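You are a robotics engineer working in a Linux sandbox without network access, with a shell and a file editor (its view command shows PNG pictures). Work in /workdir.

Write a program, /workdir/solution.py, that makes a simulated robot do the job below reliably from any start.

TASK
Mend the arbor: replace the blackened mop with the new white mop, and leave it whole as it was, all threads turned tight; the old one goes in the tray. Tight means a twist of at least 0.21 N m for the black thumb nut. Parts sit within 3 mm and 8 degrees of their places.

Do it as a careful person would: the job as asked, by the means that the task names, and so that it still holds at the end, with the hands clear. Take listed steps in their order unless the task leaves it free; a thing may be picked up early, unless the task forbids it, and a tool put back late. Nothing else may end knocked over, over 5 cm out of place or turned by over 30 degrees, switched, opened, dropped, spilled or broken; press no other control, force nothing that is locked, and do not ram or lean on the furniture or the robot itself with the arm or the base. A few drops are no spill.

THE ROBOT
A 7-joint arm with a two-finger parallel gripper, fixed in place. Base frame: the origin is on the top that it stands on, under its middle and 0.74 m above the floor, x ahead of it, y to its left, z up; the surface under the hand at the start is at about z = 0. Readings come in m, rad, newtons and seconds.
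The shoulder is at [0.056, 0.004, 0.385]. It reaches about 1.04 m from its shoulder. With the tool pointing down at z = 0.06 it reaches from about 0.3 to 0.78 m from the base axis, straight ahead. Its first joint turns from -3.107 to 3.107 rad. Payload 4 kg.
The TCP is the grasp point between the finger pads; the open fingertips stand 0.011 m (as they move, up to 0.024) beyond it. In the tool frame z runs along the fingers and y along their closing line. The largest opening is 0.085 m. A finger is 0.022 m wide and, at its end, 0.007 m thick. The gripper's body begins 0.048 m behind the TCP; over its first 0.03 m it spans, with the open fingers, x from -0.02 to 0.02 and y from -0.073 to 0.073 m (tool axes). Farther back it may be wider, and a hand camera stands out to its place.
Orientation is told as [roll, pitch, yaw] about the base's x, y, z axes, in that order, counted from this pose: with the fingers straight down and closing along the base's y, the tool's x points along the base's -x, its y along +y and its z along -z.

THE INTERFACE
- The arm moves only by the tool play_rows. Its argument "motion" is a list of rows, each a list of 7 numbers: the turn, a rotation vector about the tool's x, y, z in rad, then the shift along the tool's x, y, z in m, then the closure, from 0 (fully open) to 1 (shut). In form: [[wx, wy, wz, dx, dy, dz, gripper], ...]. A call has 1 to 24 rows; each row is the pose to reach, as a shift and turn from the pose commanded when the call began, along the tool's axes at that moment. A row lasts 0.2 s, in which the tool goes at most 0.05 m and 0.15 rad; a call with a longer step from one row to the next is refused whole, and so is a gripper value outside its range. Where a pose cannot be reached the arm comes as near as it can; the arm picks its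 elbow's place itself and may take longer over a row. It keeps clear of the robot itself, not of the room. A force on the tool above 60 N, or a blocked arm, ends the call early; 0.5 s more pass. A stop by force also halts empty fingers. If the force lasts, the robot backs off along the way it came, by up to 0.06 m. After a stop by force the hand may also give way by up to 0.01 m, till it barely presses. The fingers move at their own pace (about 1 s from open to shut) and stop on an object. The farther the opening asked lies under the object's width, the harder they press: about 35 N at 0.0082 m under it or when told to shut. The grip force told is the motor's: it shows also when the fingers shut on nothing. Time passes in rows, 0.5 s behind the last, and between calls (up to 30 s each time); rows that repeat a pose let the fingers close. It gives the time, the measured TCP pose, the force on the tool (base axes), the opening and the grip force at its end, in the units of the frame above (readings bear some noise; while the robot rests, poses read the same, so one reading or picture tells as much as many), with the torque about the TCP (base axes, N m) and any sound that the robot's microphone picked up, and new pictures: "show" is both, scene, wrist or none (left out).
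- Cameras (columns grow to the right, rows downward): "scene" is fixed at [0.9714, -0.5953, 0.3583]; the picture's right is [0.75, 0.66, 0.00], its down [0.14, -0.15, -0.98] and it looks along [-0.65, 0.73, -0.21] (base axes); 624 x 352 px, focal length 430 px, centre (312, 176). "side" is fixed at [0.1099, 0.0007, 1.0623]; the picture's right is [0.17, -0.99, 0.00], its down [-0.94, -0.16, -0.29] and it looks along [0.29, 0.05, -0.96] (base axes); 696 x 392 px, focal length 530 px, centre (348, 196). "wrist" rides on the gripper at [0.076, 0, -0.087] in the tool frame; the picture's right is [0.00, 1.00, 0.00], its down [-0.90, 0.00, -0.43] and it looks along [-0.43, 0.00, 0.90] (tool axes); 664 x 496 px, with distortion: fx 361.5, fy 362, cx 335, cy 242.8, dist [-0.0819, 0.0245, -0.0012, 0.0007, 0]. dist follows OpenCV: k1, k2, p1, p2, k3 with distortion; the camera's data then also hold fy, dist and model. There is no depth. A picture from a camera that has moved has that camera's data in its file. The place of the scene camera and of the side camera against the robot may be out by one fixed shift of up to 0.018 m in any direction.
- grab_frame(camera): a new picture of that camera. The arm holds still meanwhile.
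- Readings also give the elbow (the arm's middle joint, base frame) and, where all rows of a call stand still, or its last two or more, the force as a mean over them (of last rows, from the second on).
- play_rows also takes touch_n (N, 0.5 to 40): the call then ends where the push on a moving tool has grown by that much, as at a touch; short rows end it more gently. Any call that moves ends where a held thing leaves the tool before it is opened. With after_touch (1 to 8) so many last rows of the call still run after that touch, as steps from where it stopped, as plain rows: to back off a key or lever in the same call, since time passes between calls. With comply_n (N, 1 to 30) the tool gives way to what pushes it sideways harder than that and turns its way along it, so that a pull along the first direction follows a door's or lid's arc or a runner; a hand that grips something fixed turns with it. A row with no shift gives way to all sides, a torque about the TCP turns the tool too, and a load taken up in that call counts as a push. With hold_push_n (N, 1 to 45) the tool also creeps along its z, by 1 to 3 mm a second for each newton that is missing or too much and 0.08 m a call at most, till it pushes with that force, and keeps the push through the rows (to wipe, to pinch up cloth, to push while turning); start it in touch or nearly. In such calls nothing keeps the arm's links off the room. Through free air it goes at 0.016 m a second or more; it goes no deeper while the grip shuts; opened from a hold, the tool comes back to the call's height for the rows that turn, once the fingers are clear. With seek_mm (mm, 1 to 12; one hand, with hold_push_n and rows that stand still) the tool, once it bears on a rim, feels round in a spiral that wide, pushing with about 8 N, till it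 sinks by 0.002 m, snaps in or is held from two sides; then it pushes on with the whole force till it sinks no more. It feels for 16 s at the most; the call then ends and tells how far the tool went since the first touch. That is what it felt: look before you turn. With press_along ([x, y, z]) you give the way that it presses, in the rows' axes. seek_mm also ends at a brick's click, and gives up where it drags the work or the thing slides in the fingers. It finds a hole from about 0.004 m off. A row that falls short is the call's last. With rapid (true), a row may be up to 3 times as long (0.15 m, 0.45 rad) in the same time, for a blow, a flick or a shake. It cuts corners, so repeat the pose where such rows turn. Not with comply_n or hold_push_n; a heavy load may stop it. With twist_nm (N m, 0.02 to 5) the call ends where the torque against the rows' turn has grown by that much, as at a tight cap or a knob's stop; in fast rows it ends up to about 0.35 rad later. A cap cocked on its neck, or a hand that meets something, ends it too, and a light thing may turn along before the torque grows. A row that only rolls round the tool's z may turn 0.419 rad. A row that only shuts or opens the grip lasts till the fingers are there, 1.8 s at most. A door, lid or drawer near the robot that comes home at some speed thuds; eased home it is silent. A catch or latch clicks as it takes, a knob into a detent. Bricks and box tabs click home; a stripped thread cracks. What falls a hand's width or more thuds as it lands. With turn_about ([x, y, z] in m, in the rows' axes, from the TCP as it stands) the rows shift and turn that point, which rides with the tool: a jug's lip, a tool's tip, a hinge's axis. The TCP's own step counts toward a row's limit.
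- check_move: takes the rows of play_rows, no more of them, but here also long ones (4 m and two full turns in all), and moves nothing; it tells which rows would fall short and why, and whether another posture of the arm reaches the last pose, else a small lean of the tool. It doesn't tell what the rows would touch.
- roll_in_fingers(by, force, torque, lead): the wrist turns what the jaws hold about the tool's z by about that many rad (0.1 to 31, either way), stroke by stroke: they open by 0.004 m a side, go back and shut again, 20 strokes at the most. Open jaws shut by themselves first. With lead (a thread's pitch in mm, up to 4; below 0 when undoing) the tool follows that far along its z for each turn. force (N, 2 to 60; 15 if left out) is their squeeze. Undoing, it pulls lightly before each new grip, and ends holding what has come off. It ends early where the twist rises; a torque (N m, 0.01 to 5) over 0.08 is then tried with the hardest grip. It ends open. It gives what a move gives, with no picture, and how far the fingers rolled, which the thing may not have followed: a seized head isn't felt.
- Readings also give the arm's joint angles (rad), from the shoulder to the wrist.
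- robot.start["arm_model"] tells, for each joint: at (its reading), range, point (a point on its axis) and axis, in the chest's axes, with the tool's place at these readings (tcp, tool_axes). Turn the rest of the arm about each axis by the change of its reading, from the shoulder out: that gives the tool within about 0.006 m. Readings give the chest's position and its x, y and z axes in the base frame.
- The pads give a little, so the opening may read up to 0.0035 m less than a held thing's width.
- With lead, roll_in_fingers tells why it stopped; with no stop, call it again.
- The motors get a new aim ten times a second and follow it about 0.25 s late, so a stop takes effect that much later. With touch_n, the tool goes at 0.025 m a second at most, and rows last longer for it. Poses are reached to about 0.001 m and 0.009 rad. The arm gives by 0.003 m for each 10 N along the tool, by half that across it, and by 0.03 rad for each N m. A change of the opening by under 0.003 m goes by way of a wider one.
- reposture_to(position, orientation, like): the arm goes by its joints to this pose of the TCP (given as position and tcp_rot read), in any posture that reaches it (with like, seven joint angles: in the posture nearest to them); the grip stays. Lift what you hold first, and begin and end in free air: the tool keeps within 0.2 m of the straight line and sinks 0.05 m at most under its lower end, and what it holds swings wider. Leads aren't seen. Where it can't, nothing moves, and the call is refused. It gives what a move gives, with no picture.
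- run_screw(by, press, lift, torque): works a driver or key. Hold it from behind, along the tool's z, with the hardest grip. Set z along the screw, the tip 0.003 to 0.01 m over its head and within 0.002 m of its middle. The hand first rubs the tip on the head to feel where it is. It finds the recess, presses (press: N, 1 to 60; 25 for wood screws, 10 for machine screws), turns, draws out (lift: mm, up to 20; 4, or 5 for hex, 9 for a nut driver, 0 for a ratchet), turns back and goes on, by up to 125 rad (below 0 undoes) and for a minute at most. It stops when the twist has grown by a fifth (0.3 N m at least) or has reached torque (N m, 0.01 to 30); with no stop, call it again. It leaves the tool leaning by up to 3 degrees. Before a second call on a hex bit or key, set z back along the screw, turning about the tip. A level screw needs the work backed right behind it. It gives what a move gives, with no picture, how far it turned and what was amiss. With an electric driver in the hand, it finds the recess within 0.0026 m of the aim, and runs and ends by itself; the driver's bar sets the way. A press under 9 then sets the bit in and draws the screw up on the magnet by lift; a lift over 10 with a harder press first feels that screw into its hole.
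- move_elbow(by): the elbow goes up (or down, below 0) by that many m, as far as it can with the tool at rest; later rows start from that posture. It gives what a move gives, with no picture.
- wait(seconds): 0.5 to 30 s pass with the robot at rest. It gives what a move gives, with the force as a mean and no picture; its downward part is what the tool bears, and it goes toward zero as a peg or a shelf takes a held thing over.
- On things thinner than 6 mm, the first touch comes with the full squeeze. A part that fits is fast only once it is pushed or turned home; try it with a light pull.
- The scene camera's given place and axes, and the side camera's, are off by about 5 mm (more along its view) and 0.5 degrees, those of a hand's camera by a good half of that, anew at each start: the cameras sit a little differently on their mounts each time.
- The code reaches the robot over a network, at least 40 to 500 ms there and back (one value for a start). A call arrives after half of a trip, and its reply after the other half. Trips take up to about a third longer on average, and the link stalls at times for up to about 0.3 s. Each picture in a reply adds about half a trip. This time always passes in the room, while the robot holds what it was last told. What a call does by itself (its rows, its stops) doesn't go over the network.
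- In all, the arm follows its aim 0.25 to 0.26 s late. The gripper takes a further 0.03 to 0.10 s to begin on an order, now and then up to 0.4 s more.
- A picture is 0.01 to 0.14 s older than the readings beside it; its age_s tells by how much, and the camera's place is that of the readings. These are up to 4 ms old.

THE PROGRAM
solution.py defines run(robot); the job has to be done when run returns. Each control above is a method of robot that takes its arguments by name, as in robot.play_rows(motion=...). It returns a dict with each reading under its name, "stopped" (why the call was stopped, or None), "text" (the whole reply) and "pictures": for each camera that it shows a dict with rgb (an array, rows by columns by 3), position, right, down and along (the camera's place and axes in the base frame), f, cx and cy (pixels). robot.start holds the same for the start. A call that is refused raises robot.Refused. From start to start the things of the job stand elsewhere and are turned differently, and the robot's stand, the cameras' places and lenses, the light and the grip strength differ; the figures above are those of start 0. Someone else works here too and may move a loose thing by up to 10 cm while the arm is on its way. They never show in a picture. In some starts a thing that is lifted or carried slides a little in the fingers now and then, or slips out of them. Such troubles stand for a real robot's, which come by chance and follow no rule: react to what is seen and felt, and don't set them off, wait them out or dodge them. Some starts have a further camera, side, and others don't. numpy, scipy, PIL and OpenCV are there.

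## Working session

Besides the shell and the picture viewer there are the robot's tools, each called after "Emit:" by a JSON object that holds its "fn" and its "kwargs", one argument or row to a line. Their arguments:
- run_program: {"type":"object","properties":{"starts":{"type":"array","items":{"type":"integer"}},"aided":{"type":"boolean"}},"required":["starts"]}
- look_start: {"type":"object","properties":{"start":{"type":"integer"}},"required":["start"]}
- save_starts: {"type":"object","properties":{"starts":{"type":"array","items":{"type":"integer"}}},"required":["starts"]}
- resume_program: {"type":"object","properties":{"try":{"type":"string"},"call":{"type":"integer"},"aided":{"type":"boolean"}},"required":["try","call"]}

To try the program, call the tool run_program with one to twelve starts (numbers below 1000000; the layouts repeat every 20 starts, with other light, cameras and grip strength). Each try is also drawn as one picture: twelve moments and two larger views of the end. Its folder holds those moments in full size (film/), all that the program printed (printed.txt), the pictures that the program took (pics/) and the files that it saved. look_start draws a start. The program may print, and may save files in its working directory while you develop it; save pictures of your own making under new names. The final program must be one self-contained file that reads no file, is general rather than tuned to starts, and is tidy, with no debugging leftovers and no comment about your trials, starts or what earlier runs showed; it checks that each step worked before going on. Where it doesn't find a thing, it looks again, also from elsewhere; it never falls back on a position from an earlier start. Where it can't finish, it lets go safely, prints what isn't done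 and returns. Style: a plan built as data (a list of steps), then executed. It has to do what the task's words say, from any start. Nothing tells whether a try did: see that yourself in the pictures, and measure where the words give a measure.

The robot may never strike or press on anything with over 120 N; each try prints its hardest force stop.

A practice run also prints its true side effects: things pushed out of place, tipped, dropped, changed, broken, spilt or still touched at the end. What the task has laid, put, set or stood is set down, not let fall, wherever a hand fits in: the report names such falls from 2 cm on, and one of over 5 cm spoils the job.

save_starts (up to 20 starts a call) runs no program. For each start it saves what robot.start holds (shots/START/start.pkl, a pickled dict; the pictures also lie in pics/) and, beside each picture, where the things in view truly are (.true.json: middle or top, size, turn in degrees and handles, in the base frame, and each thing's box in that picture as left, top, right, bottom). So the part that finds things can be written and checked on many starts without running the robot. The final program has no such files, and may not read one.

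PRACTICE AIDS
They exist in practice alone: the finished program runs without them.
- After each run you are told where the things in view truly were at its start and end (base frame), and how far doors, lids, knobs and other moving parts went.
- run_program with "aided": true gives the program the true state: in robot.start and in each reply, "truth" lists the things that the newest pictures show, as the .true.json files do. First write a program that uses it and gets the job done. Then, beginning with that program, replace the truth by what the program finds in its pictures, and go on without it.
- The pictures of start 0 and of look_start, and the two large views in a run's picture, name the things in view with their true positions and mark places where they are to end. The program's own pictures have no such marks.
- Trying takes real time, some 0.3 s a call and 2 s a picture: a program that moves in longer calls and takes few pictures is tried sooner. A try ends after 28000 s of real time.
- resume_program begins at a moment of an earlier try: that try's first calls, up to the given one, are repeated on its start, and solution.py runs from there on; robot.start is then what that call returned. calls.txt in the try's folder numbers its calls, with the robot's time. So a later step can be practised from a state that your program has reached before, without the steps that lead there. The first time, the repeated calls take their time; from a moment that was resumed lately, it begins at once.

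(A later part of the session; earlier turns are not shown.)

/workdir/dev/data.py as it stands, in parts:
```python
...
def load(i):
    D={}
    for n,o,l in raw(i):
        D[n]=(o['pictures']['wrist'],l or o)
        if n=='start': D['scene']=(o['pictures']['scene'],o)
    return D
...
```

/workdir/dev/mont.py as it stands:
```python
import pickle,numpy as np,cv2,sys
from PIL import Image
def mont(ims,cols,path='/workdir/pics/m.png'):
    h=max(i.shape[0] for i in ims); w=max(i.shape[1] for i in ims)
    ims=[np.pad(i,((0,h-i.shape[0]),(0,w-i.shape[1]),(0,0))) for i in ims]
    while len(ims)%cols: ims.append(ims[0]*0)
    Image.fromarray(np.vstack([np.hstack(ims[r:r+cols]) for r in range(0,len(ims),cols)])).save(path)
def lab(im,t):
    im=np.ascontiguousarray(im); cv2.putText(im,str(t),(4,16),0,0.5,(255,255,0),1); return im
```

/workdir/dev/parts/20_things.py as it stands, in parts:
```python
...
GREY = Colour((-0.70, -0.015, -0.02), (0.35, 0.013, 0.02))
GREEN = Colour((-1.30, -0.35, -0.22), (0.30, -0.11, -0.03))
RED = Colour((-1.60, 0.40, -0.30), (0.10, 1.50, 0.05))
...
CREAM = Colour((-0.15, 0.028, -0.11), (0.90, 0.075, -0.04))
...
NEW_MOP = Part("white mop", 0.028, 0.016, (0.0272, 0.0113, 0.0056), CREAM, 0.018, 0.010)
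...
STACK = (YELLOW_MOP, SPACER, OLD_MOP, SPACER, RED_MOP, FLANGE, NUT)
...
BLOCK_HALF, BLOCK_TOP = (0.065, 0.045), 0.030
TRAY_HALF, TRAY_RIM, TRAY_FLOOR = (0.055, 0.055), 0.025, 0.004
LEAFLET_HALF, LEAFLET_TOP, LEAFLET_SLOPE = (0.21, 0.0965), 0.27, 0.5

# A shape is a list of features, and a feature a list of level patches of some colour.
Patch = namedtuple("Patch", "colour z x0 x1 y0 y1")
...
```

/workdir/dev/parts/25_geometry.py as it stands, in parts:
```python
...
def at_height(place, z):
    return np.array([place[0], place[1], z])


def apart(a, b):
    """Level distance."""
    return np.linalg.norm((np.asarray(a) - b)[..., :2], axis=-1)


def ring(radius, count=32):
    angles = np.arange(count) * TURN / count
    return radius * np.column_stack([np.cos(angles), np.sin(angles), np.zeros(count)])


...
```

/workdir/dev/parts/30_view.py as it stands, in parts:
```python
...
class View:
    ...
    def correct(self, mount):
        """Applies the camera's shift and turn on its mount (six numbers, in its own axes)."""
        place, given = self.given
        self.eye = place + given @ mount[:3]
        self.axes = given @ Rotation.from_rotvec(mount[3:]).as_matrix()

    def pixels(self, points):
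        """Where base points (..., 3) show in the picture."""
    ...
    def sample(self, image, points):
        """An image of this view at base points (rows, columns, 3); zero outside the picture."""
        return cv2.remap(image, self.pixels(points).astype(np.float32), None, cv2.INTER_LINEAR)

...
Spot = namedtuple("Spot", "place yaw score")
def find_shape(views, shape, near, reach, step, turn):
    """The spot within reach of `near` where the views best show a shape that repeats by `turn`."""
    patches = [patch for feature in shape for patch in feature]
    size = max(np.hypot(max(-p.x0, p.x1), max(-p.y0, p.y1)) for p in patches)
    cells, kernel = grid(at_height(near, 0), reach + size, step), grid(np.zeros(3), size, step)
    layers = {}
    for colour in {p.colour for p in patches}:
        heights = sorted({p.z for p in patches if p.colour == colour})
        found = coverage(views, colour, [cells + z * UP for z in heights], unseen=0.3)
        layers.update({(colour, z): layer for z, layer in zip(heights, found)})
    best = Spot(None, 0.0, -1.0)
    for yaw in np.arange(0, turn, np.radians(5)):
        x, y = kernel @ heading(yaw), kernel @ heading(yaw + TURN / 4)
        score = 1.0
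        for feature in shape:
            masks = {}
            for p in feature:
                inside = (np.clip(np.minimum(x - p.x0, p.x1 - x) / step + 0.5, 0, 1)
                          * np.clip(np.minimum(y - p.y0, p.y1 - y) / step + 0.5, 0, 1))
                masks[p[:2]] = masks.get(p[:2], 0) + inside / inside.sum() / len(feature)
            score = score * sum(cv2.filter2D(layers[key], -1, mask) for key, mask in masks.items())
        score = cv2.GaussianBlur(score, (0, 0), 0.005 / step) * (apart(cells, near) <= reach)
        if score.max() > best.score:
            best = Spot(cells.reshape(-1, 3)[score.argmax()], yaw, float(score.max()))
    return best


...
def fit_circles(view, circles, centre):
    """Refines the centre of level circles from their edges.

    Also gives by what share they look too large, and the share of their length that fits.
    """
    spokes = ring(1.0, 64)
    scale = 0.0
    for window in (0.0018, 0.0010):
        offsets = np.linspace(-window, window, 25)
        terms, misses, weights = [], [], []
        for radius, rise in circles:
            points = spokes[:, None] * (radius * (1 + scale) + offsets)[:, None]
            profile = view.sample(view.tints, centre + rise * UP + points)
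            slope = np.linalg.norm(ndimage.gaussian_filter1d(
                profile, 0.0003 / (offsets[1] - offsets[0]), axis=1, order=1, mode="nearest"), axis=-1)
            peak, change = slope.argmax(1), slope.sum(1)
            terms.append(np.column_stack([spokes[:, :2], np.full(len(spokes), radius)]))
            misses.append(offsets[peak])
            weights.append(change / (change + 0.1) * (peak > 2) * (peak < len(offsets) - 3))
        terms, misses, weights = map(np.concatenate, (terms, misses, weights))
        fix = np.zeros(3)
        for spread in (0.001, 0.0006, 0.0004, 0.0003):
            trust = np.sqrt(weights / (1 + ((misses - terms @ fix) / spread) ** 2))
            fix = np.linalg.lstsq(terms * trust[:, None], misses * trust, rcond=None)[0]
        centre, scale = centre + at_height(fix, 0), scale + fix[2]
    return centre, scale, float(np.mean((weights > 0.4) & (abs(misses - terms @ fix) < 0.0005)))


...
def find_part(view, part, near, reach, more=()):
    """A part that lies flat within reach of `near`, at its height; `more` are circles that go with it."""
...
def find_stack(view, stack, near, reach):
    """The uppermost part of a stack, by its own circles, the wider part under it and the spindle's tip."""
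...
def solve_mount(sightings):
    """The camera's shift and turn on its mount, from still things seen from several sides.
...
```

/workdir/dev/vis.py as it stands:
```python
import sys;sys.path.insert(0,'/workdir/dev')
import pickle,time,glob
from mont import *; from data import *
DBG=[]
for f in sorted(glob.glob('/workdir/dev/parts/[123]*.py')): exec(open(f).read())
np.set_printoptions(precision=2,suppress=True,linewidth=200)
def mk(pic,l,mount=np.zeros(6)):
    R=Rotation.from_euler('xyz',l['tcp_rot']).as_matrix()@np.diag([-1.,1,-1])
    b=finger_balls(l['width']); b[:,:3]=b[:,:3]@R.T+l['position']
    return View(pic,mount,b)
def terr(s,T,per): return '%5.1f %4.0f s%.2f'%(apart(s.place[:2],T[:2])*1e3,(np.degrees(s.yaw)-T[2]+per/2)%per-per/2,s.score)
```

```bash
cd /workdir && python - <<'EOF'
p='dev/parts/20_things.py'; s=open(p).read()
s=s[:s.index('# A shape is a list')]+'''# A shape is a list of features: level patches, of which at least a share has their colour.
Feature = namedtuple("Feature", "share patches")
Patch = namedtuple("Patch", "colour z x0 x1 y0 y1")


def box_on_table(colour, z, half):
    """The shape of a coloured box with bare table round it."""
    x, y = np.add(half, 0.01)
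    sides = [(-x, x, y, y + 0.02), (-x, x, -y - 0.02, -y), (x, x + 0.02, -y, y), (-x - 0.02, -x, -y, y)]
    return [Feature(1.0, [Patch(colour, z, -half[0], half[0], -half[1], half[1])]),
            Feature(0.5, [Patch(GREY, z, *side) for side in sides])]


def on_leaflet(colour, z, left, right):
    """The patch in which the leaflet's sloping board passes through the height z."""
    y = LEAFLET_SLOPE * z - LEAFLET_HALF[1]
    return Patch(colour, z, left, right, y - 0.005, y + 0.005)


BLOCK_SHAPE = box_on_table(GREEN, 0.018, BLOCK_HALF)
ARBOR_SHAPE = BLOCK_SHAPE + [Feature(0.15, [Patch(RED, 0.130, -0.026, 0.026, -0.026, 0.026)])]
TRAY_SHAPE = box_on_table(RED, 0.013, TRAY_HALF)
LEAFLET_SHAPE = [
    Feature(0.7, [on_leaflet(CREAM, z, -0.21, 0.21) for z in (0.11, 0.17, 0.23)]),
    Feature(1.0, [on_leaflet(GREEN, z, 0.075, 0.165) for z in (0.025, 0.068)]),
    Feature(0.8, [on_leaflet(CREAM, z, *span) for z in (0.025, 0.068)
                  for span in ((0.0, 0.06), (0.18, 0.21))]),
    Feature(0.9, [Patch(GREY, 0.0, -0.05, 0.25, -0.135, -0.105), on_leaflet(GREY, 0.025, 0.22, 0.26)]),
]
'''
open(p,'w').write(s)
p='dev/parts/30_view.py'; s=open(p).read()
s=s.replace("for patch in feature]","for patch in feature.patches]").replace("for p in feature:","for p in feature.patches:").replace("/ inside.sum() / len(feature)","/ inside.sum()")
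s=s.replace("""            score = score * sum(cv2.filter2D(layers[key], -1, mask) for key, mask in masks.items())
""","""            share = sum(cv2.filter2D(layers[key], -1, mask) for key, mask in masks.items())
            score = score * np.minimum(share / len(feature.patches) / feature.share, 1)
""").replace("unseen=0.3","unseen=0.15")
open(p,'w').write(s)
EOF
cat > /tmp/t1.py <<'EOF'
exec(open('/workdir/dev/vis.py').read())
def second(V,shape,s,near,reach,step,turn,ex):
    # best score away from the truth
    import copy
    W=[]
    for v in V:
        w=copy.copy(v); w.open=v.open.copy()
        pts=np.vstack([v.pixels(at_height(s,z)+ring(ex)) for z in (0,.15)]).astype(np.int32)
        cv2.fillConvexPoly(w.open,cv2.convexHull(pts),0); W.append(w)
    return find_shape(W,shape,near,reach,step,turn).score
for i in range(20):
    D=load(i); T=TRUE[i]; t=time.time()
    V={n:mk(*D[n]) for n in D if n!='scene'}
    S=[V['s0'],V['s1'],V['s2']]; c=np.array([.45,0,0])
    a0=find_shape([V['start']],ARBOR_SHAPE,c,.6,.006,np.pi)
    a=find_shape(S,ARBOR_SHAPE,c,.6,.006,np.pi)
    tr=find_shape(S,TRAY_SHAPE,a.place,.55,.006,np.pi/2)
    lf=find_shape(S,LEAFLET_SHAPE,a.place,.7,.01,TURN)
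    print('%2d'%i,'start',terr(a0,T['arbor'],180),'%.2f'%second([V['start']],ARBOR_SHAPE,T['arbor'],c,.6,.008,np.pi,.08),'| arbor',terr(a,T['arbor'],180),'%.2f'%second(S,BLOCK_SHAPE,T['arbor'],c,.6,.008,np.pi,.08),'| tray',terr(tr,T['tray'],90),'%.2f'%second(S,TRAY_SHAPE,T['tray'],c,.6,.008,np.pi/2,.08),'| leaflet',terr(lf,T['leaflet'],360) if 'leaflet' in T else (lf.place,round(lf.yaw,2),round(lf.score,2)))
EOF
python /tmp/t1.py
```

```text
 0 start  12.6  -10 s0.67 0.15 | arbor   2.0    0 s0.55 0.50 | tray   4.1   -1 s0.93 0.15 | leaflet  14.6    5 s0.59
 1 start 501.1   28 s0.14 0.14 | arbor   4.1   -2 s0.54 0.32 | tray   5.4    0 s0.92 0.15 | leaflet   4.5   -1 s0.59
 2 start  16.6    0 s0.71 0.32 | arbor   3.6    0 s0.55 0.37 | tray   0.0   -2 s0.93 0.15 | leaflet  16.1    0 s0.31
 3 start  15.0    2 s0.66 0.16 | arbor   3.2    2 s0.53 0.34 | tray   4.0   -1 s0.90 0.15 | leaflet   8.1    3 s0.64
 4 start  10.0   -2 s0.52 0.15 | arbor 656.2  -27 s0.53 0.54 | tray   8.1    1 s0.91 0.15 | leaflet 748.5    8 s0.11
 5 start   5.8    3 s0.64 0.15 | arbor   3.2   -2 s0.54 0.32 | tray   2.0    1 s0.96 0.15 | leaflet   4.1    0 s0.66
 6 start   2.2   -3 s0.63 0.15 | arbor   2.2   -3 s0.54 0.25 | tray   7.6    0 s0.97 0.15 | leaflet  11.0    5 s0.65
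 7 start   9.4    7 s0.55 0.20 | arbor   4.1   -3 s0.53 0.47 | tray   6.1    3 s0.92 0.15 | leaflet (array([0.21, 0.32, 0.  ]), np.float64(6.2), 0.31)
 8 start   4.5   -1 s0.58 0.15 | arbor   2.8   -1 s0.54 0.33 | tray   4.1   -2 s0.97 0.15 | leaflet   5.0    3 s0.67
 9 start   5.1   -1 s0.63 0.15 | arbor   1.4   -1 s0.55 0.55 | tray   4.2   -3 s0.93 0.15 | leaflet   5.8    0 s0.62
10 start   9.8    5 s0.66 0.21 | arbor 658.2  -65 s0.58 0.58 | tray   5.4   -1 s0.91 0.15 | leaflet 825.5   11 s0.21
11 start  23.8   -2 s0.56 0.15 | arbor   1.0    3 s0.56 0.31 | tray   2.0   -2 s0.91 0.15 | leaflet   5.8    1 s0.57
12 start  10.0    8 s0.52 0.19 | arbor   2.0   -2 s0.53 0.34 | tray   4.1   -4 s0.94 0.15 | leaflet (array([-0.05,  0.36,  0.  ]), np.float64(0.79), 0.38)
13 start  10.6   -2 s0.59 0.16 | arbor   2.2   -2 s0.54 0.34 | tray   3.6    1 s0.91 0.15 | leaflet   9.2    4 s0.55
14 start  24.0    7 s0.72 0.18 | arbor   1.4    2 s0.53 0.43 | tray   6.3    0 s0.90 0.15 | leaflet   8.0    4 s0.44
15 start   7.3    0 s0.66 0.18 | arbor   4.1   -5 s0.57 0.48 | tray   4.5   -2 s0.95 0.15 | leaflet   6.1    2 s0.63
16 start   2.8   -1 s0.59 0.15 | arbor   2.8   -1 s0.54 0.47 | tray   7.8    1 s0.95 0.15 | leaflet  11.7    4 s0.65
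17 start   9.0   -6 s0.62 0.15 | arbor 718.1   69 s0.61 0.61 | tray   5.8   -2 s0.89 0.15 | leaflet 891.5  144 s0.05
18 start   4.5    2 s0.72 0.44 | arbor   2.8    2 s0.54 0.31 | tray   3.2    1 s0.94 0.15 | leaflet  26.9   10 s0.55
19 start  13.6   -9 s0.69 0.15 | arbor   2.2    1 s0.53 0.29 | tray   6.1    1 s0.94 0.15 | leaflet  15.8    5 s0.51
```

```bash
cd /workdir && python - <<'EOF'
p='dev/parts/20_things.py'; s=open(p).read()
s=s.replace("Feature(0.5, [Patch(GREY, z, *side)","Feature(0.7, [Patch(GREY, z, *side)").replace("Feature(0.15, [Patch(RED","Feature(0.25, [Patch(RED")
open(p,'w').write(s)
p='dev/parts/30_view.py'; s=open(p).read()
s=s.replace("unseen=0.15","unseen=0.1")
s=s.replace("""    best = Spot(None, 0.0, -1.0)
""","""    allowed = (apart(cells, near) <= reach) & (apart(cells, 0) < 0.95)
    best = Spot(None, 0.0, -1.0)
""").replace("* (apart(cells, near) <= reach)\n","* allowed\n")
open(p,'w').write(s)
EOF
python /tmp/t1.py
cat > /tmp/t3.py <<'EOF'
exec(open('/workdir/dev/vis.py').read())
for i in range(20):
    D=load(i); T=TRUE[i]; t=time.time()
    V={n:mk(*D[n]) for n in D if n not in('scene','start')}
    A=np.array(T['arbor'][:2])+[.004,-.003]; 
    out=''
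    for it in range(2):
        DBG.clear()
        sa=[(v,find_stack(v,STACK,A,.012)) for v in V.values()]; da=np.array(DBG); DBG.clear()
        sw=[(v,find_part(v,NEW_MOP,at_height(T['white'],.016),.012)) for v in V.values()]
        good=[[(v,s.place) for v,s in L if s and s.fit>.4] for L in (sa,sw)]
        m=solve_mount([g for g in good if len(g)>1])
        for v in V.values(): v.correct(m)
    P=[np.array([p for v,p in g]) for g in good]
    print('%2d'%i,'n',[len(g) for g in good],'m',m*1e3,'| arbor',(P[0][-3:].mean(0)[:2]-T['arbor'][:2])*1e3,'sd %.2f'%(P[0].std(0).max()*1e3),'white',(P[1].mean(0)[:2]-T['white'][:2])*1e3,'sd %.2f'%(P[1].std(0).max()*1e3),'fit',da[:,3],'sc',da[3:,2].mean().round(3))
EOF
python /tmp/t3.py
```

```text
 0 start  12.6  -10 s0.67 0.04 | arbor   2.0    0 s0.52 0.36 | tray   4.1   -1 s0.93 0.11 | leaflet  14.6    5 s0.59
 1 start 509.5   58 s0.04 0.04 | arbor   4.1    3 s0.53 0.22 | tray   5.4    0 s0.92 0.11 | leaflet   4.5   -1 s0.59
 2 start  16.6    0 s0.71 0.10 | arbor   3.6    0 s0.49 0.12 | tray   0.0   -2 s0.93 0.11 | leaflet   8.2    5 s0.30
 3 start  15.0    2 s0.66 0.09 | arbor   3.2    2 s0.45 0.25 | tray   4.0   -1 s0.90 0.11 | leaflet   8.1    3 s0.64
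 4 start  10.0   -2 s0.52 0.07 | arbor   2.2   -2 s0.44 0.38 | tray   8.1    1 s0.91 0.11 | leaflet   0.0    3 s0.53
 5 start   5.8    3 s0.63 0.05 | arbor   3.2   -2 s0.45 0.23 | tray   2.0    1 s0.96 0.11 | leaflet   4.1    0 s0.65
 6 start   2.2   -3 s0.63 0.04 | arbor   2.2    2 s0.51 0.18 | tray   3.2    0 s0.96 0.10 | leaflet  11.0    5 s0.65
 7 start   9.4    2 s0.53 0.06 | arbor   4.1   -3 s0.40 0.15 | tray   6.1    3 s0.92 0.10 | leaflet (array([0.21, 0.32, 0.  ]), np.float64(6.2), 0.28)
 8 start   4.5   -1 s0.58 0.05 | arbor   2.8   -1 s0.50 0.24 | tray   4.1   -2 s0.97 0.11 | leaflet   5.0    3 s0.67
 9 start   5.1   -1 s0.63 0.06 | arbor   1.4   -1 s0.53 0.39 | tray   4.2   -3 s0.93 0.10 | leaflet   5.8    0 s0.61
10 start   9.8    5 s0.66 0.06 | arbor   3.6    0 s0.42 0.41 | tray   5.4   -1 s0.91 0.10 | leaflet   6.1    1 s0.49
11 start  53.3  -57 s0.21 0.03 | arbor   1.0    3 s0.50 0.22 | tray   2.0   -2 s0.91 0.12 | leaflet   5.8    1 s0.56
12 start  10.0    8 s0.47 0.03 | arbor   2.0   -2 s0.43 0.25 | tray   2.2   -4 s0.92 0.11 | leaflet (array([-0.05,  0.36,  0.  ]), np.float64(0.79), 0.35)
13 start  10.6   -2 s0.59 0.03 | arbor   2.2   -2 s0.50 0.24 | tray   3.6    1 s0.91 0.11 | leaflet   9.2    4 s0.53
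14 start  24.0    7 s0.72 0.04 | arbor   1.4    2 s0.38 0.19 | tray   6.3    0 s0.90 0.10 | leaflet   8.0    4 s0.43
15 start   7.3    0 s0.66 0.04 | arbor   4.1   -5 s0.56 0.21 | tray   4.5   -2 s0.95 0.12 | leaflet   6.1    2 s0.62
16 start   2.8   -1 s0.59 0.04 | arbor   2.8   -1 s0.47 0.33 | tray   7.8    1 s0.95 0.10 | leaflet  11.7    4 s0.63
17 start   9.0   -6 s0.62 0.04 | arbor   3.0   -1 s0.50 0.42 | tray   5.8   -2 s0.89 0.11 | leaflet   8.1    4 s0.27
18 start   8.9    2 s0.72 0.13 | arbor   2.8    2 s0.46 0.22 | tray   3.2    1 s0.94 0.10 | leaflet  26.9   10 s0.53
19 start  13.6   -9 s0.27 0.04 | arbor   8.1    1 s0.51 0.21 | tray   6.1    1 s0.94 0.12 | leaflet  12.1    0 s0.47
 0 n [6, 6] m [-1.49 -3.66 -2.93 -5.    4.35  2.32] | arbor [-1.08 -1.32] sd 0.27 white [-1.16 -0.44] sd 2.45 fit [0.73 0.77 0.81 0.69 0.8  0.66] sc 0.022
 1 n [6, 6] m [ 2.41 -3.58  0.94  1.35 -2.3  -5.33] | arbor [-0.99  1.15] sd 0.20 white [-1.84  0.87] sd 0.22 fit [0.79 0.66 0.71 0.82 0.7  0.66] sc 0.025
 2 n [6, 5] m [ 0.64  0.47  5.83 -3.05  1.62 -1.18] | arbor [ 0.96 -0.53] sd 0.18 white [0.75 0.04] sd 0.20 fit [0.76 0.71 0.83 0.77 0.85 0.71] sc 0.008
 3 n [6, 6] m [ 4.28  2.23  6.44 -3.79 -1.44 -1.4 ] | arbor [-0.61 -0.85] sd 0.19 white [ 0.66 -0.03] sd 0.22 fit [0.89 0.65 0.71 0.79 0.58 0.73] sc 0.012
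 4 n [6, 6] m [-0.37  0.86  5.21 -3.73 -0.57 -0.3 ] | arbor [-0.7   0.91] sd 0.13 white [-0.5   2.08] sd 0.25 fit [0.85 0.76 0.81 0.69 0.73 0.73] sc 0.009
 5 n [6, 4] m [-0.12 -0.91  1.76 -0.7  -1.09 -0.24] | arbor [-1.75  0.08] sd 0.26 white [-0.6  -0.79] sd 0.13 fit [0.81 0.8  0.73 0.77 0.78 0.73] sc 0.016
 6 n [6, 4] m [-1.39 -0.57  5.21  0.69 -1.19 -0.86] | arbor [ 0.79 -0.28] sd 0.23 white [1.67 0.84] sd 0.22 fit [0.73 0.74 0.81 0.84 0.85 0.67] sc 0.007
 7 n [6, 5] m [-5.15  0.51 -0.13 -0.18  0.69 -4.15] | arbor [ 0.   -1.09] sd 0.28 white [1.56 0.44] sd 0.35 fit [0.77 0.79 0.77 0.68 0.75 0.73] sc 0.008
 8 n [6, 5] m [-1.44 -1.06  1.36  0.49  2.22  1.52] | arbor [-0.72 -0.11] sd 0.22 white [-0.39 -0.74] sd 0.22 fit [0.77 0.72 0.78 0.77 0.77 0.72] sc 0.005
 9 n [6, 3] m [ 1.79  1.04  2.01  3.79  3.03 -4.99] | arbor [ 1.08 -0.06] sd 0.21 white [2.49 2.05] sd 0.27 fit [0.84 0.75 0.64 0.67 0.76 0.69] sc 0.007
10 n [6, 6] m [-1.65  0.57 -1.04 -3.01 -5.27 -1.96] | arbor [-0.14  0.69] sd 0.32 white [0.15 0.55] sd 0.28 fit [0.83 0.82 0.82 0.72 0.79 0.8 ] sc 0.019
11 n [6, 4] m [-0.69  0.94 -1.99 -5.89  3.7   1.07] | arbor [0.61 0.62] sd 0.17 white [-0.39 -1.04] sd 0.27 fit [0.7  0.63 0.9  0.79 0.74 0.8 ] sc 0.012
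12 n [6, 6] m [-1.15  1.14 -2.11 -2.72 -4.44 -1.33] | arbor [ 1.27 -0.46] sd 0.34 white [ 1.61 -1.15] sd 0.30 fit [0.74 0.87 0.76 0.63 0.78 0.74] sc -0.006
13 n [6, 3] m [-1.81 -0.53  2.83  4.74 -9.26  0.85] | arbor [1.18 0.93] sd 0.15 white [1.65 0.59] sd 0.20 fit [0.84 0.73 0.73 0.73 0.67 0.79] sc 0.012
14 n [6, 4] m [-2.73  1.97 -1.54 -6.45 -2.33  0.  ] | arbor [-1.19  0.69] sd 0.25 white [-1.56  1.05] sd 0.24 fit [0.76 0.78 0.84 0.69 0.79 0.78] sc 0.02
15 n [6, 4] m [-1.91  0.19  3.64  2.65  0.93  7.06] | arbor [-0.35 -1.52] sd 0.22 white [ 0.3  -0.65] sd 2.47 fit [0.73 0.74 0.77 0.71 0.82 0.71] sc 0.016
16 n [6, 5] m [-2.4  -1.14 -0.79  1.72  0.09  0.98] | arbor [-1.28  0.12] sd 0.22 white [0.74 0.44] sd 0.16 fit [0.67 0.76 0.73 0.69 0.83 0.74] sc 0.006
17 n [6, 4] m [ 0.9   0.98 -4.34  4.65  5.49 -1.39] | arbor [-0.06  1.16] sd 0.31 white [0.01 1.59] sd 0.29 fit [0.84 0.73 0.77 0.76 0.76 0.78] sc 0.009
18 n [6, 5] m [ 0.95  3.79  5.4  16.99 -0.91 -0.55] | arbor [ 0.08 -0.85] sd 0.21 white [ 2.72 -1.64] sd 2.15 fit [0.78 0.76 0.73 0.66 0.78 0.74] sc 0.001
19 n [6, 3] m [ 3.11 -1.21  1.85 -1.33  2.58 -4.38] | arbor [-1.5  -0.14] sd 0.14 white [-3.22  0.11] sd 0.51 fit [0.72 0.66 0.86 0.7  0.67 0.74] sc 0.016
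```

```bash
cd /workdir && python - <<'EOF'
p='dev/parts/30_view.py'; s=open(p).read()
s=s.replace("""            profile = view.sample(view.tints, centre + rise * UP + points)
""","""            profile = view.sample(view.tints, centre + rise * UP + points)
            in_sight = view.sample(view.open, centre + rise * UP + points).min(1)
""").replace("""weights.append(change / (change + 0.1) * (peak > 2) * (peak < len(offsets) - 3))""","""weights.append(in_sight * change / (change + 0.1) * (abs(peak - 12) < 10))""")
open(p,'w').write(s)
EOF
sed -i 's/if s and s.fit>.4\]/if s and s.fit>.55]/' /tmp/t3.py; python /tmp/t3.py | cut -c1-150
cat > /tmp/t4.py <<'EOF'
exec(open('/workdir/dev/vis.py').read())
P={'black thumb nut':NUT,'steel flange':FLANGE,'red felt mop':RED_MOP,'brass spacer':SPACER,'blackened mop':OLD_MOP,'white mop':NEW_MOP}
L=[]
for r in ('006_start0','011_start0','012_start0'): L+=pickle.load(open('runs/%s/log.pkl'%r,'rb'))
from collections import defaultdict
R=defaultdict(list)
for n,o,l in L:
    if 'wrist' not in o['pictures'] or n.startswith('jit') and n!='jit0': continue
    v=mk(o['pictures']['wrist'],l)
    for name,part in P.items():
        ts=[t for t in o['truth'] if t['name']==name and t['centre'][2]<.014 and apart(np.array(t['centre']),l['position'])>-1]
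        ts=[t for t in ts if v.sample(v.open,(np.array(t['centre'])+ring(part.radius)+UP*part.height/2)[None]).mean()>.7]
        DBG.clear()
        if ts:
            c=np.array(ts[0]['centre'])+UP*part.height/2
            s=find_part(v,part,c+[.04,-.05,0],.12)
            R[name,'true'].append((n,s and round(apart(s.place,c)*1e3,1),*np.round(DBG[0] if DBG else [0]*4,2)))
        elif not [t for t in o['truth'] if t['name']==name and t['centre'][2]<.014]:
            c=at_height(v.eye,part.height)
            s=find_part(v,part,c,.15)
            R[name,'false'].append((n,0,*np.round(DBG[0] if DBG else [0]*4,2)))
for k in sorted(R):
    a=np.array([[x or 0 for x in r[1:]] for r in R[k]],float)
    print(k,len(a),'err',np.percentile(a[:,0],[50,100]),*[n+str(np.percentile(a[:,j],[0,10,50,100])) for j,n in ((1,'contrast'),(2,'share'),(3,'scale'),(4,'fit'))])
    if k[1]=='true': print('     bad',[(r[0],r[1],float(r[5])) for r in R[k] if r[1] is None or r[1]>5 or r[5]<.5])
    else: print('     bad',[(r[0],float(r[2]),float(r[4]),float(r[5])) for r in R[k] if r[5]>.4])
EOF
time python /tmp/t4.py
```

```text
 0 n [6, 5] m [-1.45 -2.92 -0.17 -2.21  4.32  2.58] | arbor [-1.09 -1.34] sd 0.18 white [-1.4  -0.73] sd 0.21 fit [0.72 0.79 0.85 0.67 0.8  0.64] sc 0
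 1 n [6, 6] m [ 2.41 -3.58  0.94  1.35 -2.3  -5.33] | arbor [-0.99  1.15] sd 0.20 white [-1.84  0.87] sd 0.22 fit [0.79 0.66 0.71 0.82 0.7  0.66] sc 0
 2 n [6, 4] m [ 0.63  0.5   5.91 -2.82  1.7  -1.49] | arbor [ 0.96 -0.53] sd 0.18 white [0.76 0.04] sd 0.15 fit [0.76 0.7  0.86 0.78 0.85 0.71] sc 0.0
 3 n [6, 5] m [ 4.17  2.27  6.78 -3.66 -0.79 -1.83] | arbor [-0.61 -0.85] sd 0.20 white [ 0.66 -0.1 ] sd 0.19 fit [0.83 0.65 0.72 0.74 0.57 0.72] sc 0
 4 n [6, 6] m [-0.37  0.87  5.26 -3.67 -0.54 -0.31] | arbor [-0.69  0.9 ] sd 0.14 white [-0.5   2.09] sd 0.24 fit [0.83 0.76 0.82 0.68 0.74 0.73] sc 0
 5 n [6, 4] m [-0.07 -0.78  2.18 -0.11 -1.41 -0.36] | arbor [-1.75  0.08] sd 0.26 white [-0.71 -0.74] sd 0.16 fit [0.77 0.8  0.71 0.79 0.78 0.74] sc 0
 6 n [6, 3] m [-1.41 -0.68  5.01  0.05 -1.11 -0.7 ] | arbor [ 0.79 -0.28] sd 0.22 white [1.7  0.95] sd 0.22 fit [0.73 0.74 0.8  0.84 0.84 0.67] sc 0.0
 7 n [6, 4] m [-5.14  0.27 -0.46 -1.21  0.5  -4.66] | arbor [ 0.02 -1.  ] sd 0.28 white [1.38 0.4 ] sd 0.32 fit [0.76 0.77 0.78 0.74 0.75 0.72] sc 0.0
 8 n [6, 5] m [-1.43 -1.07  1.33  0.43  2.21  1.54] | arbor [-0.72 -0.12] sd 0.21 white [-0.39 -0.75] sd 0.22 fit [0.79 0.73 0.78 0.8  0.77 0.73] sc 0
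 9 n [6, 3] m [ 1.79  1.04  2.01  3.79  3.03 -4.99] | arbor [ 1.08 -0.06] sd 0.21 white [2.49 2.05] sd 0.27 fit [0.84 0.75 0.64 0.67 0.76 0.69] sc 0.0
10 n [6, 5] m [-1.66  0.67 -0.75 -2.64 -5.26 -2.03] | arbor [-0.14  0.69] sd 0.32 white [0.16 0.67] sd 0.31 fit [0.86 0.82 0.82 0.7  0.79 0.78] sc 0.0
11 n [6, 4] m [-0.69  0.95 -1.98 -5.85  3.7   1.05] | arbor [0.6  0.61] sd 0.17 white [-0.39 -1.04] sd 0.27 fit [0.7  0.64 0.89 0.79 0.74 0.8 ] sc 0.0
12 n [6, 6] m [-1.14  1.19 -1.9  -2.49 -4.46 -1.37] | arbor [ 1.27 -0.48] sd 0.34 white [ 1.58 -1.17] sd 0.30 fit [0.76 0.88 0.76 0.59 0.78 0.74] sc -
13 n [6, 3] m [-1.81 -0.53  2.83  4.74 -9.26  0.85] | arbor [1.18 0.93] sd 0.15 white [1.65 0.59] sd 0.20 fit [0.84 0.73 0.73 0.73 0.67 0.79] sc 0.012
14 n [6, 3] m [-2.78  1.99 -1.73 -6.31 -2.03  0.28] | arbor [-1.19  0.69] sd 0.23 white [-1.37  0.98] sd 0.35 fit [0.78 0.8  0.83 0.69 0.76 0.77] sc 0
15 n [6, 3] m [-1.87  0.1   3.86  1.82  0.8   6.75] | arbor [-0.35 -1.52] sd 0.14 white [-1.19 -1.04] sd 0.17 fit [0.74 0.72 0.78 0.72 0.81 0.71] sc 0
16 n [6, 5] m [-2.4  -1.12 -0.7   1.79  0.08  0.98] | arbor [-1.27  0.13] sd 0.20 white [0.74 0.44] sd 0.16 fit [0.69 0.76 0.76 0.69 0.83 0.74] sc 0.0
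17 n [6, 4] m [ 0.91  1.02 -4.26  4.83  5.45 -1.34] | arbor [-0.06  1.16] sd 0.31 white [-0.01  1.6 ] sd 0.29 fit [0.83 0.72 0.76 0.74 0.76 0.77] sc 0
18 n [6, 4] m [ 0.93  1.97 -1.67  6.97 -0.58 -0.23] | arbor [ 0.08 -0.84] sd 0.21 white [ 1.65 -1.27] sd 0.17 fit [0.78 0.74 0.73 0.66 0.79 0.74] sc 0
19 n [6, 3] m [ 3.11 -1.21  1.85 -1.33  2.58 -4.38] | arbor [-1.5  -0.14] sd 0.14 white [-3.22  0.11] sd 0.51 fit [0.72 0.66 0.86 0.7  0.67 0.74] sc 0
('black thumb nut', 'false') 5 err [0. 0.] contrast[0.43 0.55 0.73 0.73] share[0.64 0.73 0.88 0.96] scale[-0.02 -0.02 -0.01  0.  ] fit[0.31 0.41 0.57 0.65]
     bad [('above black thumb nut', 0.73, -0.01, 0.59), ('black thumb nut above', 0.73, -0.02, 0.65), ('black thumb nut in', 0.72, -0.01, 0.57), ('black thumb nut seek', 0.73, -0.01, 0.56)]
('black thumb nut', 'true') 24 err [2.95 7.  ] contrast[0.71 0.75 0.82 0.86] share[1. 1. 1. 1.] scale[-0.05 -0.03  0.01  0.04] fit[0.54 0.68 0.77 0.95]
     bad [('put black thumb nut', np.float64(5.6), 0.67), ('put steel flange', np.float64(7.0), 0.72), ('look steel flange', np.float64(5.2), 0.54), ('brass spacer held', np.float64(5.2), 0.8), ('steel flange held', np.float64(5.5), 0.73)]
('blackened mop', 'false') 31 err [0. 0.] contrast[0.   0.39 0.55 0.67] share[0.   0.46 0.63 0.99] scale[-5.07 -0.03  0.    1.24] fit[0.   0.   0.24 0.53]
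     bad [('stack steel flange', 0.52, 0.03, 0.43), ('held steel flange', 0.56, -0.0, 0.5), ('above red felt mop', 0.65, 0.01, 0.53), ('stack brass spacer', 0.59, -0.01, 0.53), ('at brass spacer', 0.6, 0.01, 0.49), ('held brass spacer', 0.65, 0.04, 0.42), ('above brass spacer', 0.57, -0.01, 0.42), ('stack black', 0.54, 0.01, 0.48), ('stack black lean', 0.63, 0.0, 0.43)]
('blackened mop', 'true') 4 err [3.75 4.4 ] contrast[0.79 0.79 0.81 0.81] share[0.68 0.73 0.88 0.9 ] scale[-0.01 -0.01  0.01  0.01] fit[0.86 0.88 0.91 0.94]
     bad []
('brass spacer', 'false') 41 err [0. 0.] contrast[0.   0.   0.   0.72] share[0.   0.   0.   0.95] scale[-0.12 -0.03  0.    0.09] fit[0.   0.   0.   0.77]
     bad [('above black thumb nut', 0.49, 0.02, 0.41), ('at steel flange', 0.53, -0.06, 0.5), ('held steel flange', 0.53, -0.03, 0.52), ('above steel flange', 0.48, -0.03, 0.5), ('at red felt mop', 0.53, -0.07, 0.47), ('held red felt mop', 0.58, -0.01, 0.49), ('above red felt mop', 0.72, -0.03, 0.55), ('stack brass spacer', 0.66, -0.02, 0.62), ('at brass spacer', 0.68, 0.02, 0.66), ('held brass spacer', 0.67, -0.12, 0.48), ('above brass spacer', 0.55, 0.02, 0.45), ('brass spacer in', 0.61, 0.09, 0.62), ('brass spacer done', 0.67, 0.03, 0.75), ('red felt mop above', 0.71, -0.08, 0.77), ('red felt mop in', 0.57, -0.01, 0.41), ('steel flange in', 0.46, 0.08, 0.44), ('black thumb nut seek', 0.49, 0.06, 0.53)]
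('brass spacer', 'true') 11 err [2.  5.2] contrast[0.81 0.83 0.84 0.89] share[0.97 0.99 1.   1.  ] scale[0.   0.01 0.03 0.04] fit[0.73 0.77 0.83 0.91]
     bad [('put brass spacer', np.float64(5.2), 0.8)]
('red felt mop', 'false') 29 err [0. 0.] contrast[0.   0.43 0.54 0.67] share[0.   0.47 0.62 0.97] scale[-0.05 -0.02  0.    0.03] fit[0.   0.28 0.42 0.57]
     bad [('above black thumb nut', 0.52, 0.0, 0.42), ('stack steel flange', 0.54, 0.01, 0.51), ('above steel flange', 0.55, -0.02, 0.42), ('stack red felt mop', 0.57, 0.03, 0.56), ('red felt mop in', 0.54, -0.02, 0.47), ('red felt mop done', 0.59, -0.04, 0.57), ('steel flange low', 0.67, 0.0, 0.51), ('steel flange held', 0.64, -0.0, 0.48), ('steel flange above', 0.59, 0.03, 0.45), ('steel flange in', 0.54, 0.02, 0.47), ('steel flange done', 0.57, -0.01, 0.47), ('black thumb nut low', 0.47, -0.02, 0.46), ('black thumb nut above', 0.55, -0.0, 0.45), ('black thumb nut in', 0.56, 0.0, 0.42), ('black thumb nut seek', 0.58, 0.02, 0.48)]
('red felt mop', 'true') 12 err [2.45 5.1 ] contrast[0.74 0.75 0.78 0.82] share[1. 1. 1. 1.] scale[-0.02  0.    0.01  0.03] fit[0.8  0.85 0.95 0.99]
     bad [('put red felt mop', np.float64(5.1), 0.99)]
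('steel flange', 'false') 17 err [0. 0.] contrast[0.47 0.51 0.54 0.61] share[0.47 0.52 0.67 0.93] scale[-0.08 -0.05 -0.04  0.01] fit[0.26 0.34 0.47 0.55]
     bad [('above black thumb nut', 0.51, -0.04, 0.47), ('carry black thumb nut', 0.54, -0.06, 0.49), ('look black thumb nut', 0.55, -0.04, 0.47), ('stack steel flange', 0.52, -0.04, 0.49), ('at steel flange', 0.59, 0.01, 0.5), ('held steel flange', 0.53, -0.03, 0.47), ('above steel flange', 0.51, -0.03, 0.5), ('steel flange above', 0.5, 0.01, 0.52), ('steel flange in', 0.54, -0.01, 0.42), ('steel flange done', 0.53, -0.0, 0.55), ('black thumb nut low', 0.55, -0.05, 0.41), ('black thumb nut in', 0.61, -0.01, 0.53), ('black thumb nut seek', 0.55, -0.04, 0.45)]
('steel flange', 'true') 32 err [  1.65 189.6 ] contrast[0.56 0.78 0.86 0.88] share[0.5 1.  1.  1. ] scale[-0.08 -0.02  0.01  0.02] fit[0.47 0.75 0.97 1.  ]
     bad [('put steel flange', np.float64(5.1), 0.75), ('carry red felt mop', np.float64(189.6), 0.47), ('put red felt mop', np.float64(9.0), 0.55), ('look red felt mop', np.float64(6.7), 0.87), ('brass spacer low', np.float64(6.4), 1.0), ('red felt mop low', np.float64(7.2), 0.87), ('red felt mop held', np.float64(9.5), 0.71)]
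('white mop', 'false') 28 err [0. 0.] contrast[0.   0.   0.38 0.6 ] share[0.   0.   0.61 1.  ] scale[-0.04 -0.02  0.    0.03] fit[0.   0.   0.27 0.49]
     bad [('w done', 0.6, 0.02, 0.43), ('brass spacer above', 0.56, 0.02, 0.48), ('brass spacer done', 0.57, -0.02, 0.46), ('red felt mop above', 0.57, -0.02, 0.49)]
('white mop', 'true') 23 err [2.5 4.4] contrast[0.71 0.81 0.83 0.86] share[0.73 1.   1.   1.  ] scale[0.   0.01 0.01 0.02] fit[0.58 0.72 0.75 0.88]
     bad []
real	0m14.325s
user	0m14.155s
sys	0m0.312s
```

```bash
cd /workdir && cat > /tmp/t5.py <<'EOF'
exec(open('/workdir/dev/vis.py').read())
L=[]
for r in ('006_start0','011_start0','012_start0'): L+=pickle.load(open('runs/%s/log.pkl'%r,'rb'))
D={n:(o,l) for n,o,l in L}
NEW=(YELLOW_MOP,SPACER,NEW_MOP,SPACER,RED_MOP,FLANGE,NUT)
H=[STACK[:k] for k in range(2,8)]+[NEW[:k] for k in (3,4)]
print([h[-1].name for h in H])
for n in ('stack steel flange','stack red felt mop','stack brass spacer','stack black','stack black lean','jit0','w done','brass spacer done','red felt mop done','steel flange done','above white','carry white'):
    o,l=D[n]; v=mk(o['pictures']['wrist'],l); s=''
    for h in H:
        DBG.clear(); f=find_stack(v,h,np.array([.392,.179]),.008)
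        s+=' | %.2f %.2f %5.2f %.2f'%DBG[0] if DBG else ' | '+' '*20
    print('%-19s'%n,s)
A=[];W=[]
for i in range(20):
    Dd=load(i)
    for n in ('s0','s1','s2','c0','c1','c2'):
        v=mk(*Dd[n]); DBG.clear(); find_stack(v,STACK,np.array(TRUE[i]['arbor'][:2]),.012); A+=DBG
        DBG.clear(); c=at_height(TRUE[i]['white'],.016)
        if v.sample(v.open,(c+ring(.035))[None]).min()>.9:
            f=find_part(v,NEW_MOP,c,.012); W+=DBG or [(0,0,0,0)]
for a in (A,W): print(len(a),np.percentile(np.array(a),[0,3,10,50,100],axis=0).T)
EOF
time python /tmp/t5.py
```

```text
['spacer', 'blackened mop', 'spacer', 'red mop', 'flange', 'thumb nut', 'white mop', 'spacer']
stack steel flange   |                      |                      |                      | 0.51 0.71  0.00 0.59 | 0.70 1.00  0.01 0.87 |                      |                      |                     
stack red felt mop   |                      |                      |                      | 0.72 0.95  0.00 0.83 | 0.34 0.57 -0.01 0.33 |                      |                      |                     
stack brass spacer   | 0.44 0.74 -0.03 0.36 | 0.64 0.65 -0.01 0.66 | 0.70 0.81  0.01 0.69 |                      | 0.46 0.50 -0.04 0.50 |                      |                      | 0.70 0.81  0.01 0.69
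stack black          |                      | 0.63 0.61 -0.00 0.71 |                      |                      | 0.44 0.53 -0.03 0.49 |                      |                      |                     
stack black lean     |                      | 0.72 0.78  0.00 0.67 |                      |                      |                      | 0.70 0.64 -0.02 0.49 |                      |                     
jit0                 | 0.63 0.83  0.04 0.71 |                      | 0.44 0.59  0.01 0.38 |                      | 0.22 0.78  0.01 0.20 |                      |                      | 0.44 0.59  0.01 0.38
w done               |                      |                      |                      |                      | 0.47 0.74 -0.04 0.48 |                      | 0.63 0.91  0.01 0.63 |                     
brass spacer done    | 0.43 0.77  0.03 0.47 |                      | 0.70 0.66  0.01 0.67 |                      | 0.49 0.64 -0.03 0.47 |                      | 0.67 0.80  0.00 0.63 | 0.70 0.66  0.01 0.67
red felt mop done    |                      |                      |                      | 0.73 0.93  0.00 0.91 | 0.37 0.60 -0.00 0.27 |                      |                      |                     
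steel flange done    |                      |                      |                      | 0.52 0.64  0.01 0.41 | 0.71 1.00  0.01 0.80 |                      |                      |                     
above white          |                      | 0.42 0.96  0.00 0.00 |                      |                      | 0.39 0.62 -0.07 0.02 | 0.51 0.91  0.00 0.00 |                      |                     
carry white          | 0.52 0.84 -0.02 0.54 |                      | 0.47 0.71 -0.01 0.54 |                      | 0.35 0.93  0.00 0.37 |                      |                      | 0.47 0.71 -0.01 0.54
120 [[ 0.63  0.67  0.69  0.72  0.78]
 [ 1.    1.    1.    1.    1.  ]
 [-0.03 -0.02 -0.01  0.02  0.07]
 [ 0.59  0.65  0.67  0.76  0.88]]
73 [[0.57 0.58 0.6  0.66 0.77]
 [1.   1.   1.   1.   1.  ]
 [0.01 0.01 0.02 0.03 0.05]
 [0.67 0.75 0.79 0.86 0.98]]
real	0m11.872s
user	0m11.573s
sys	0m0.476s
```

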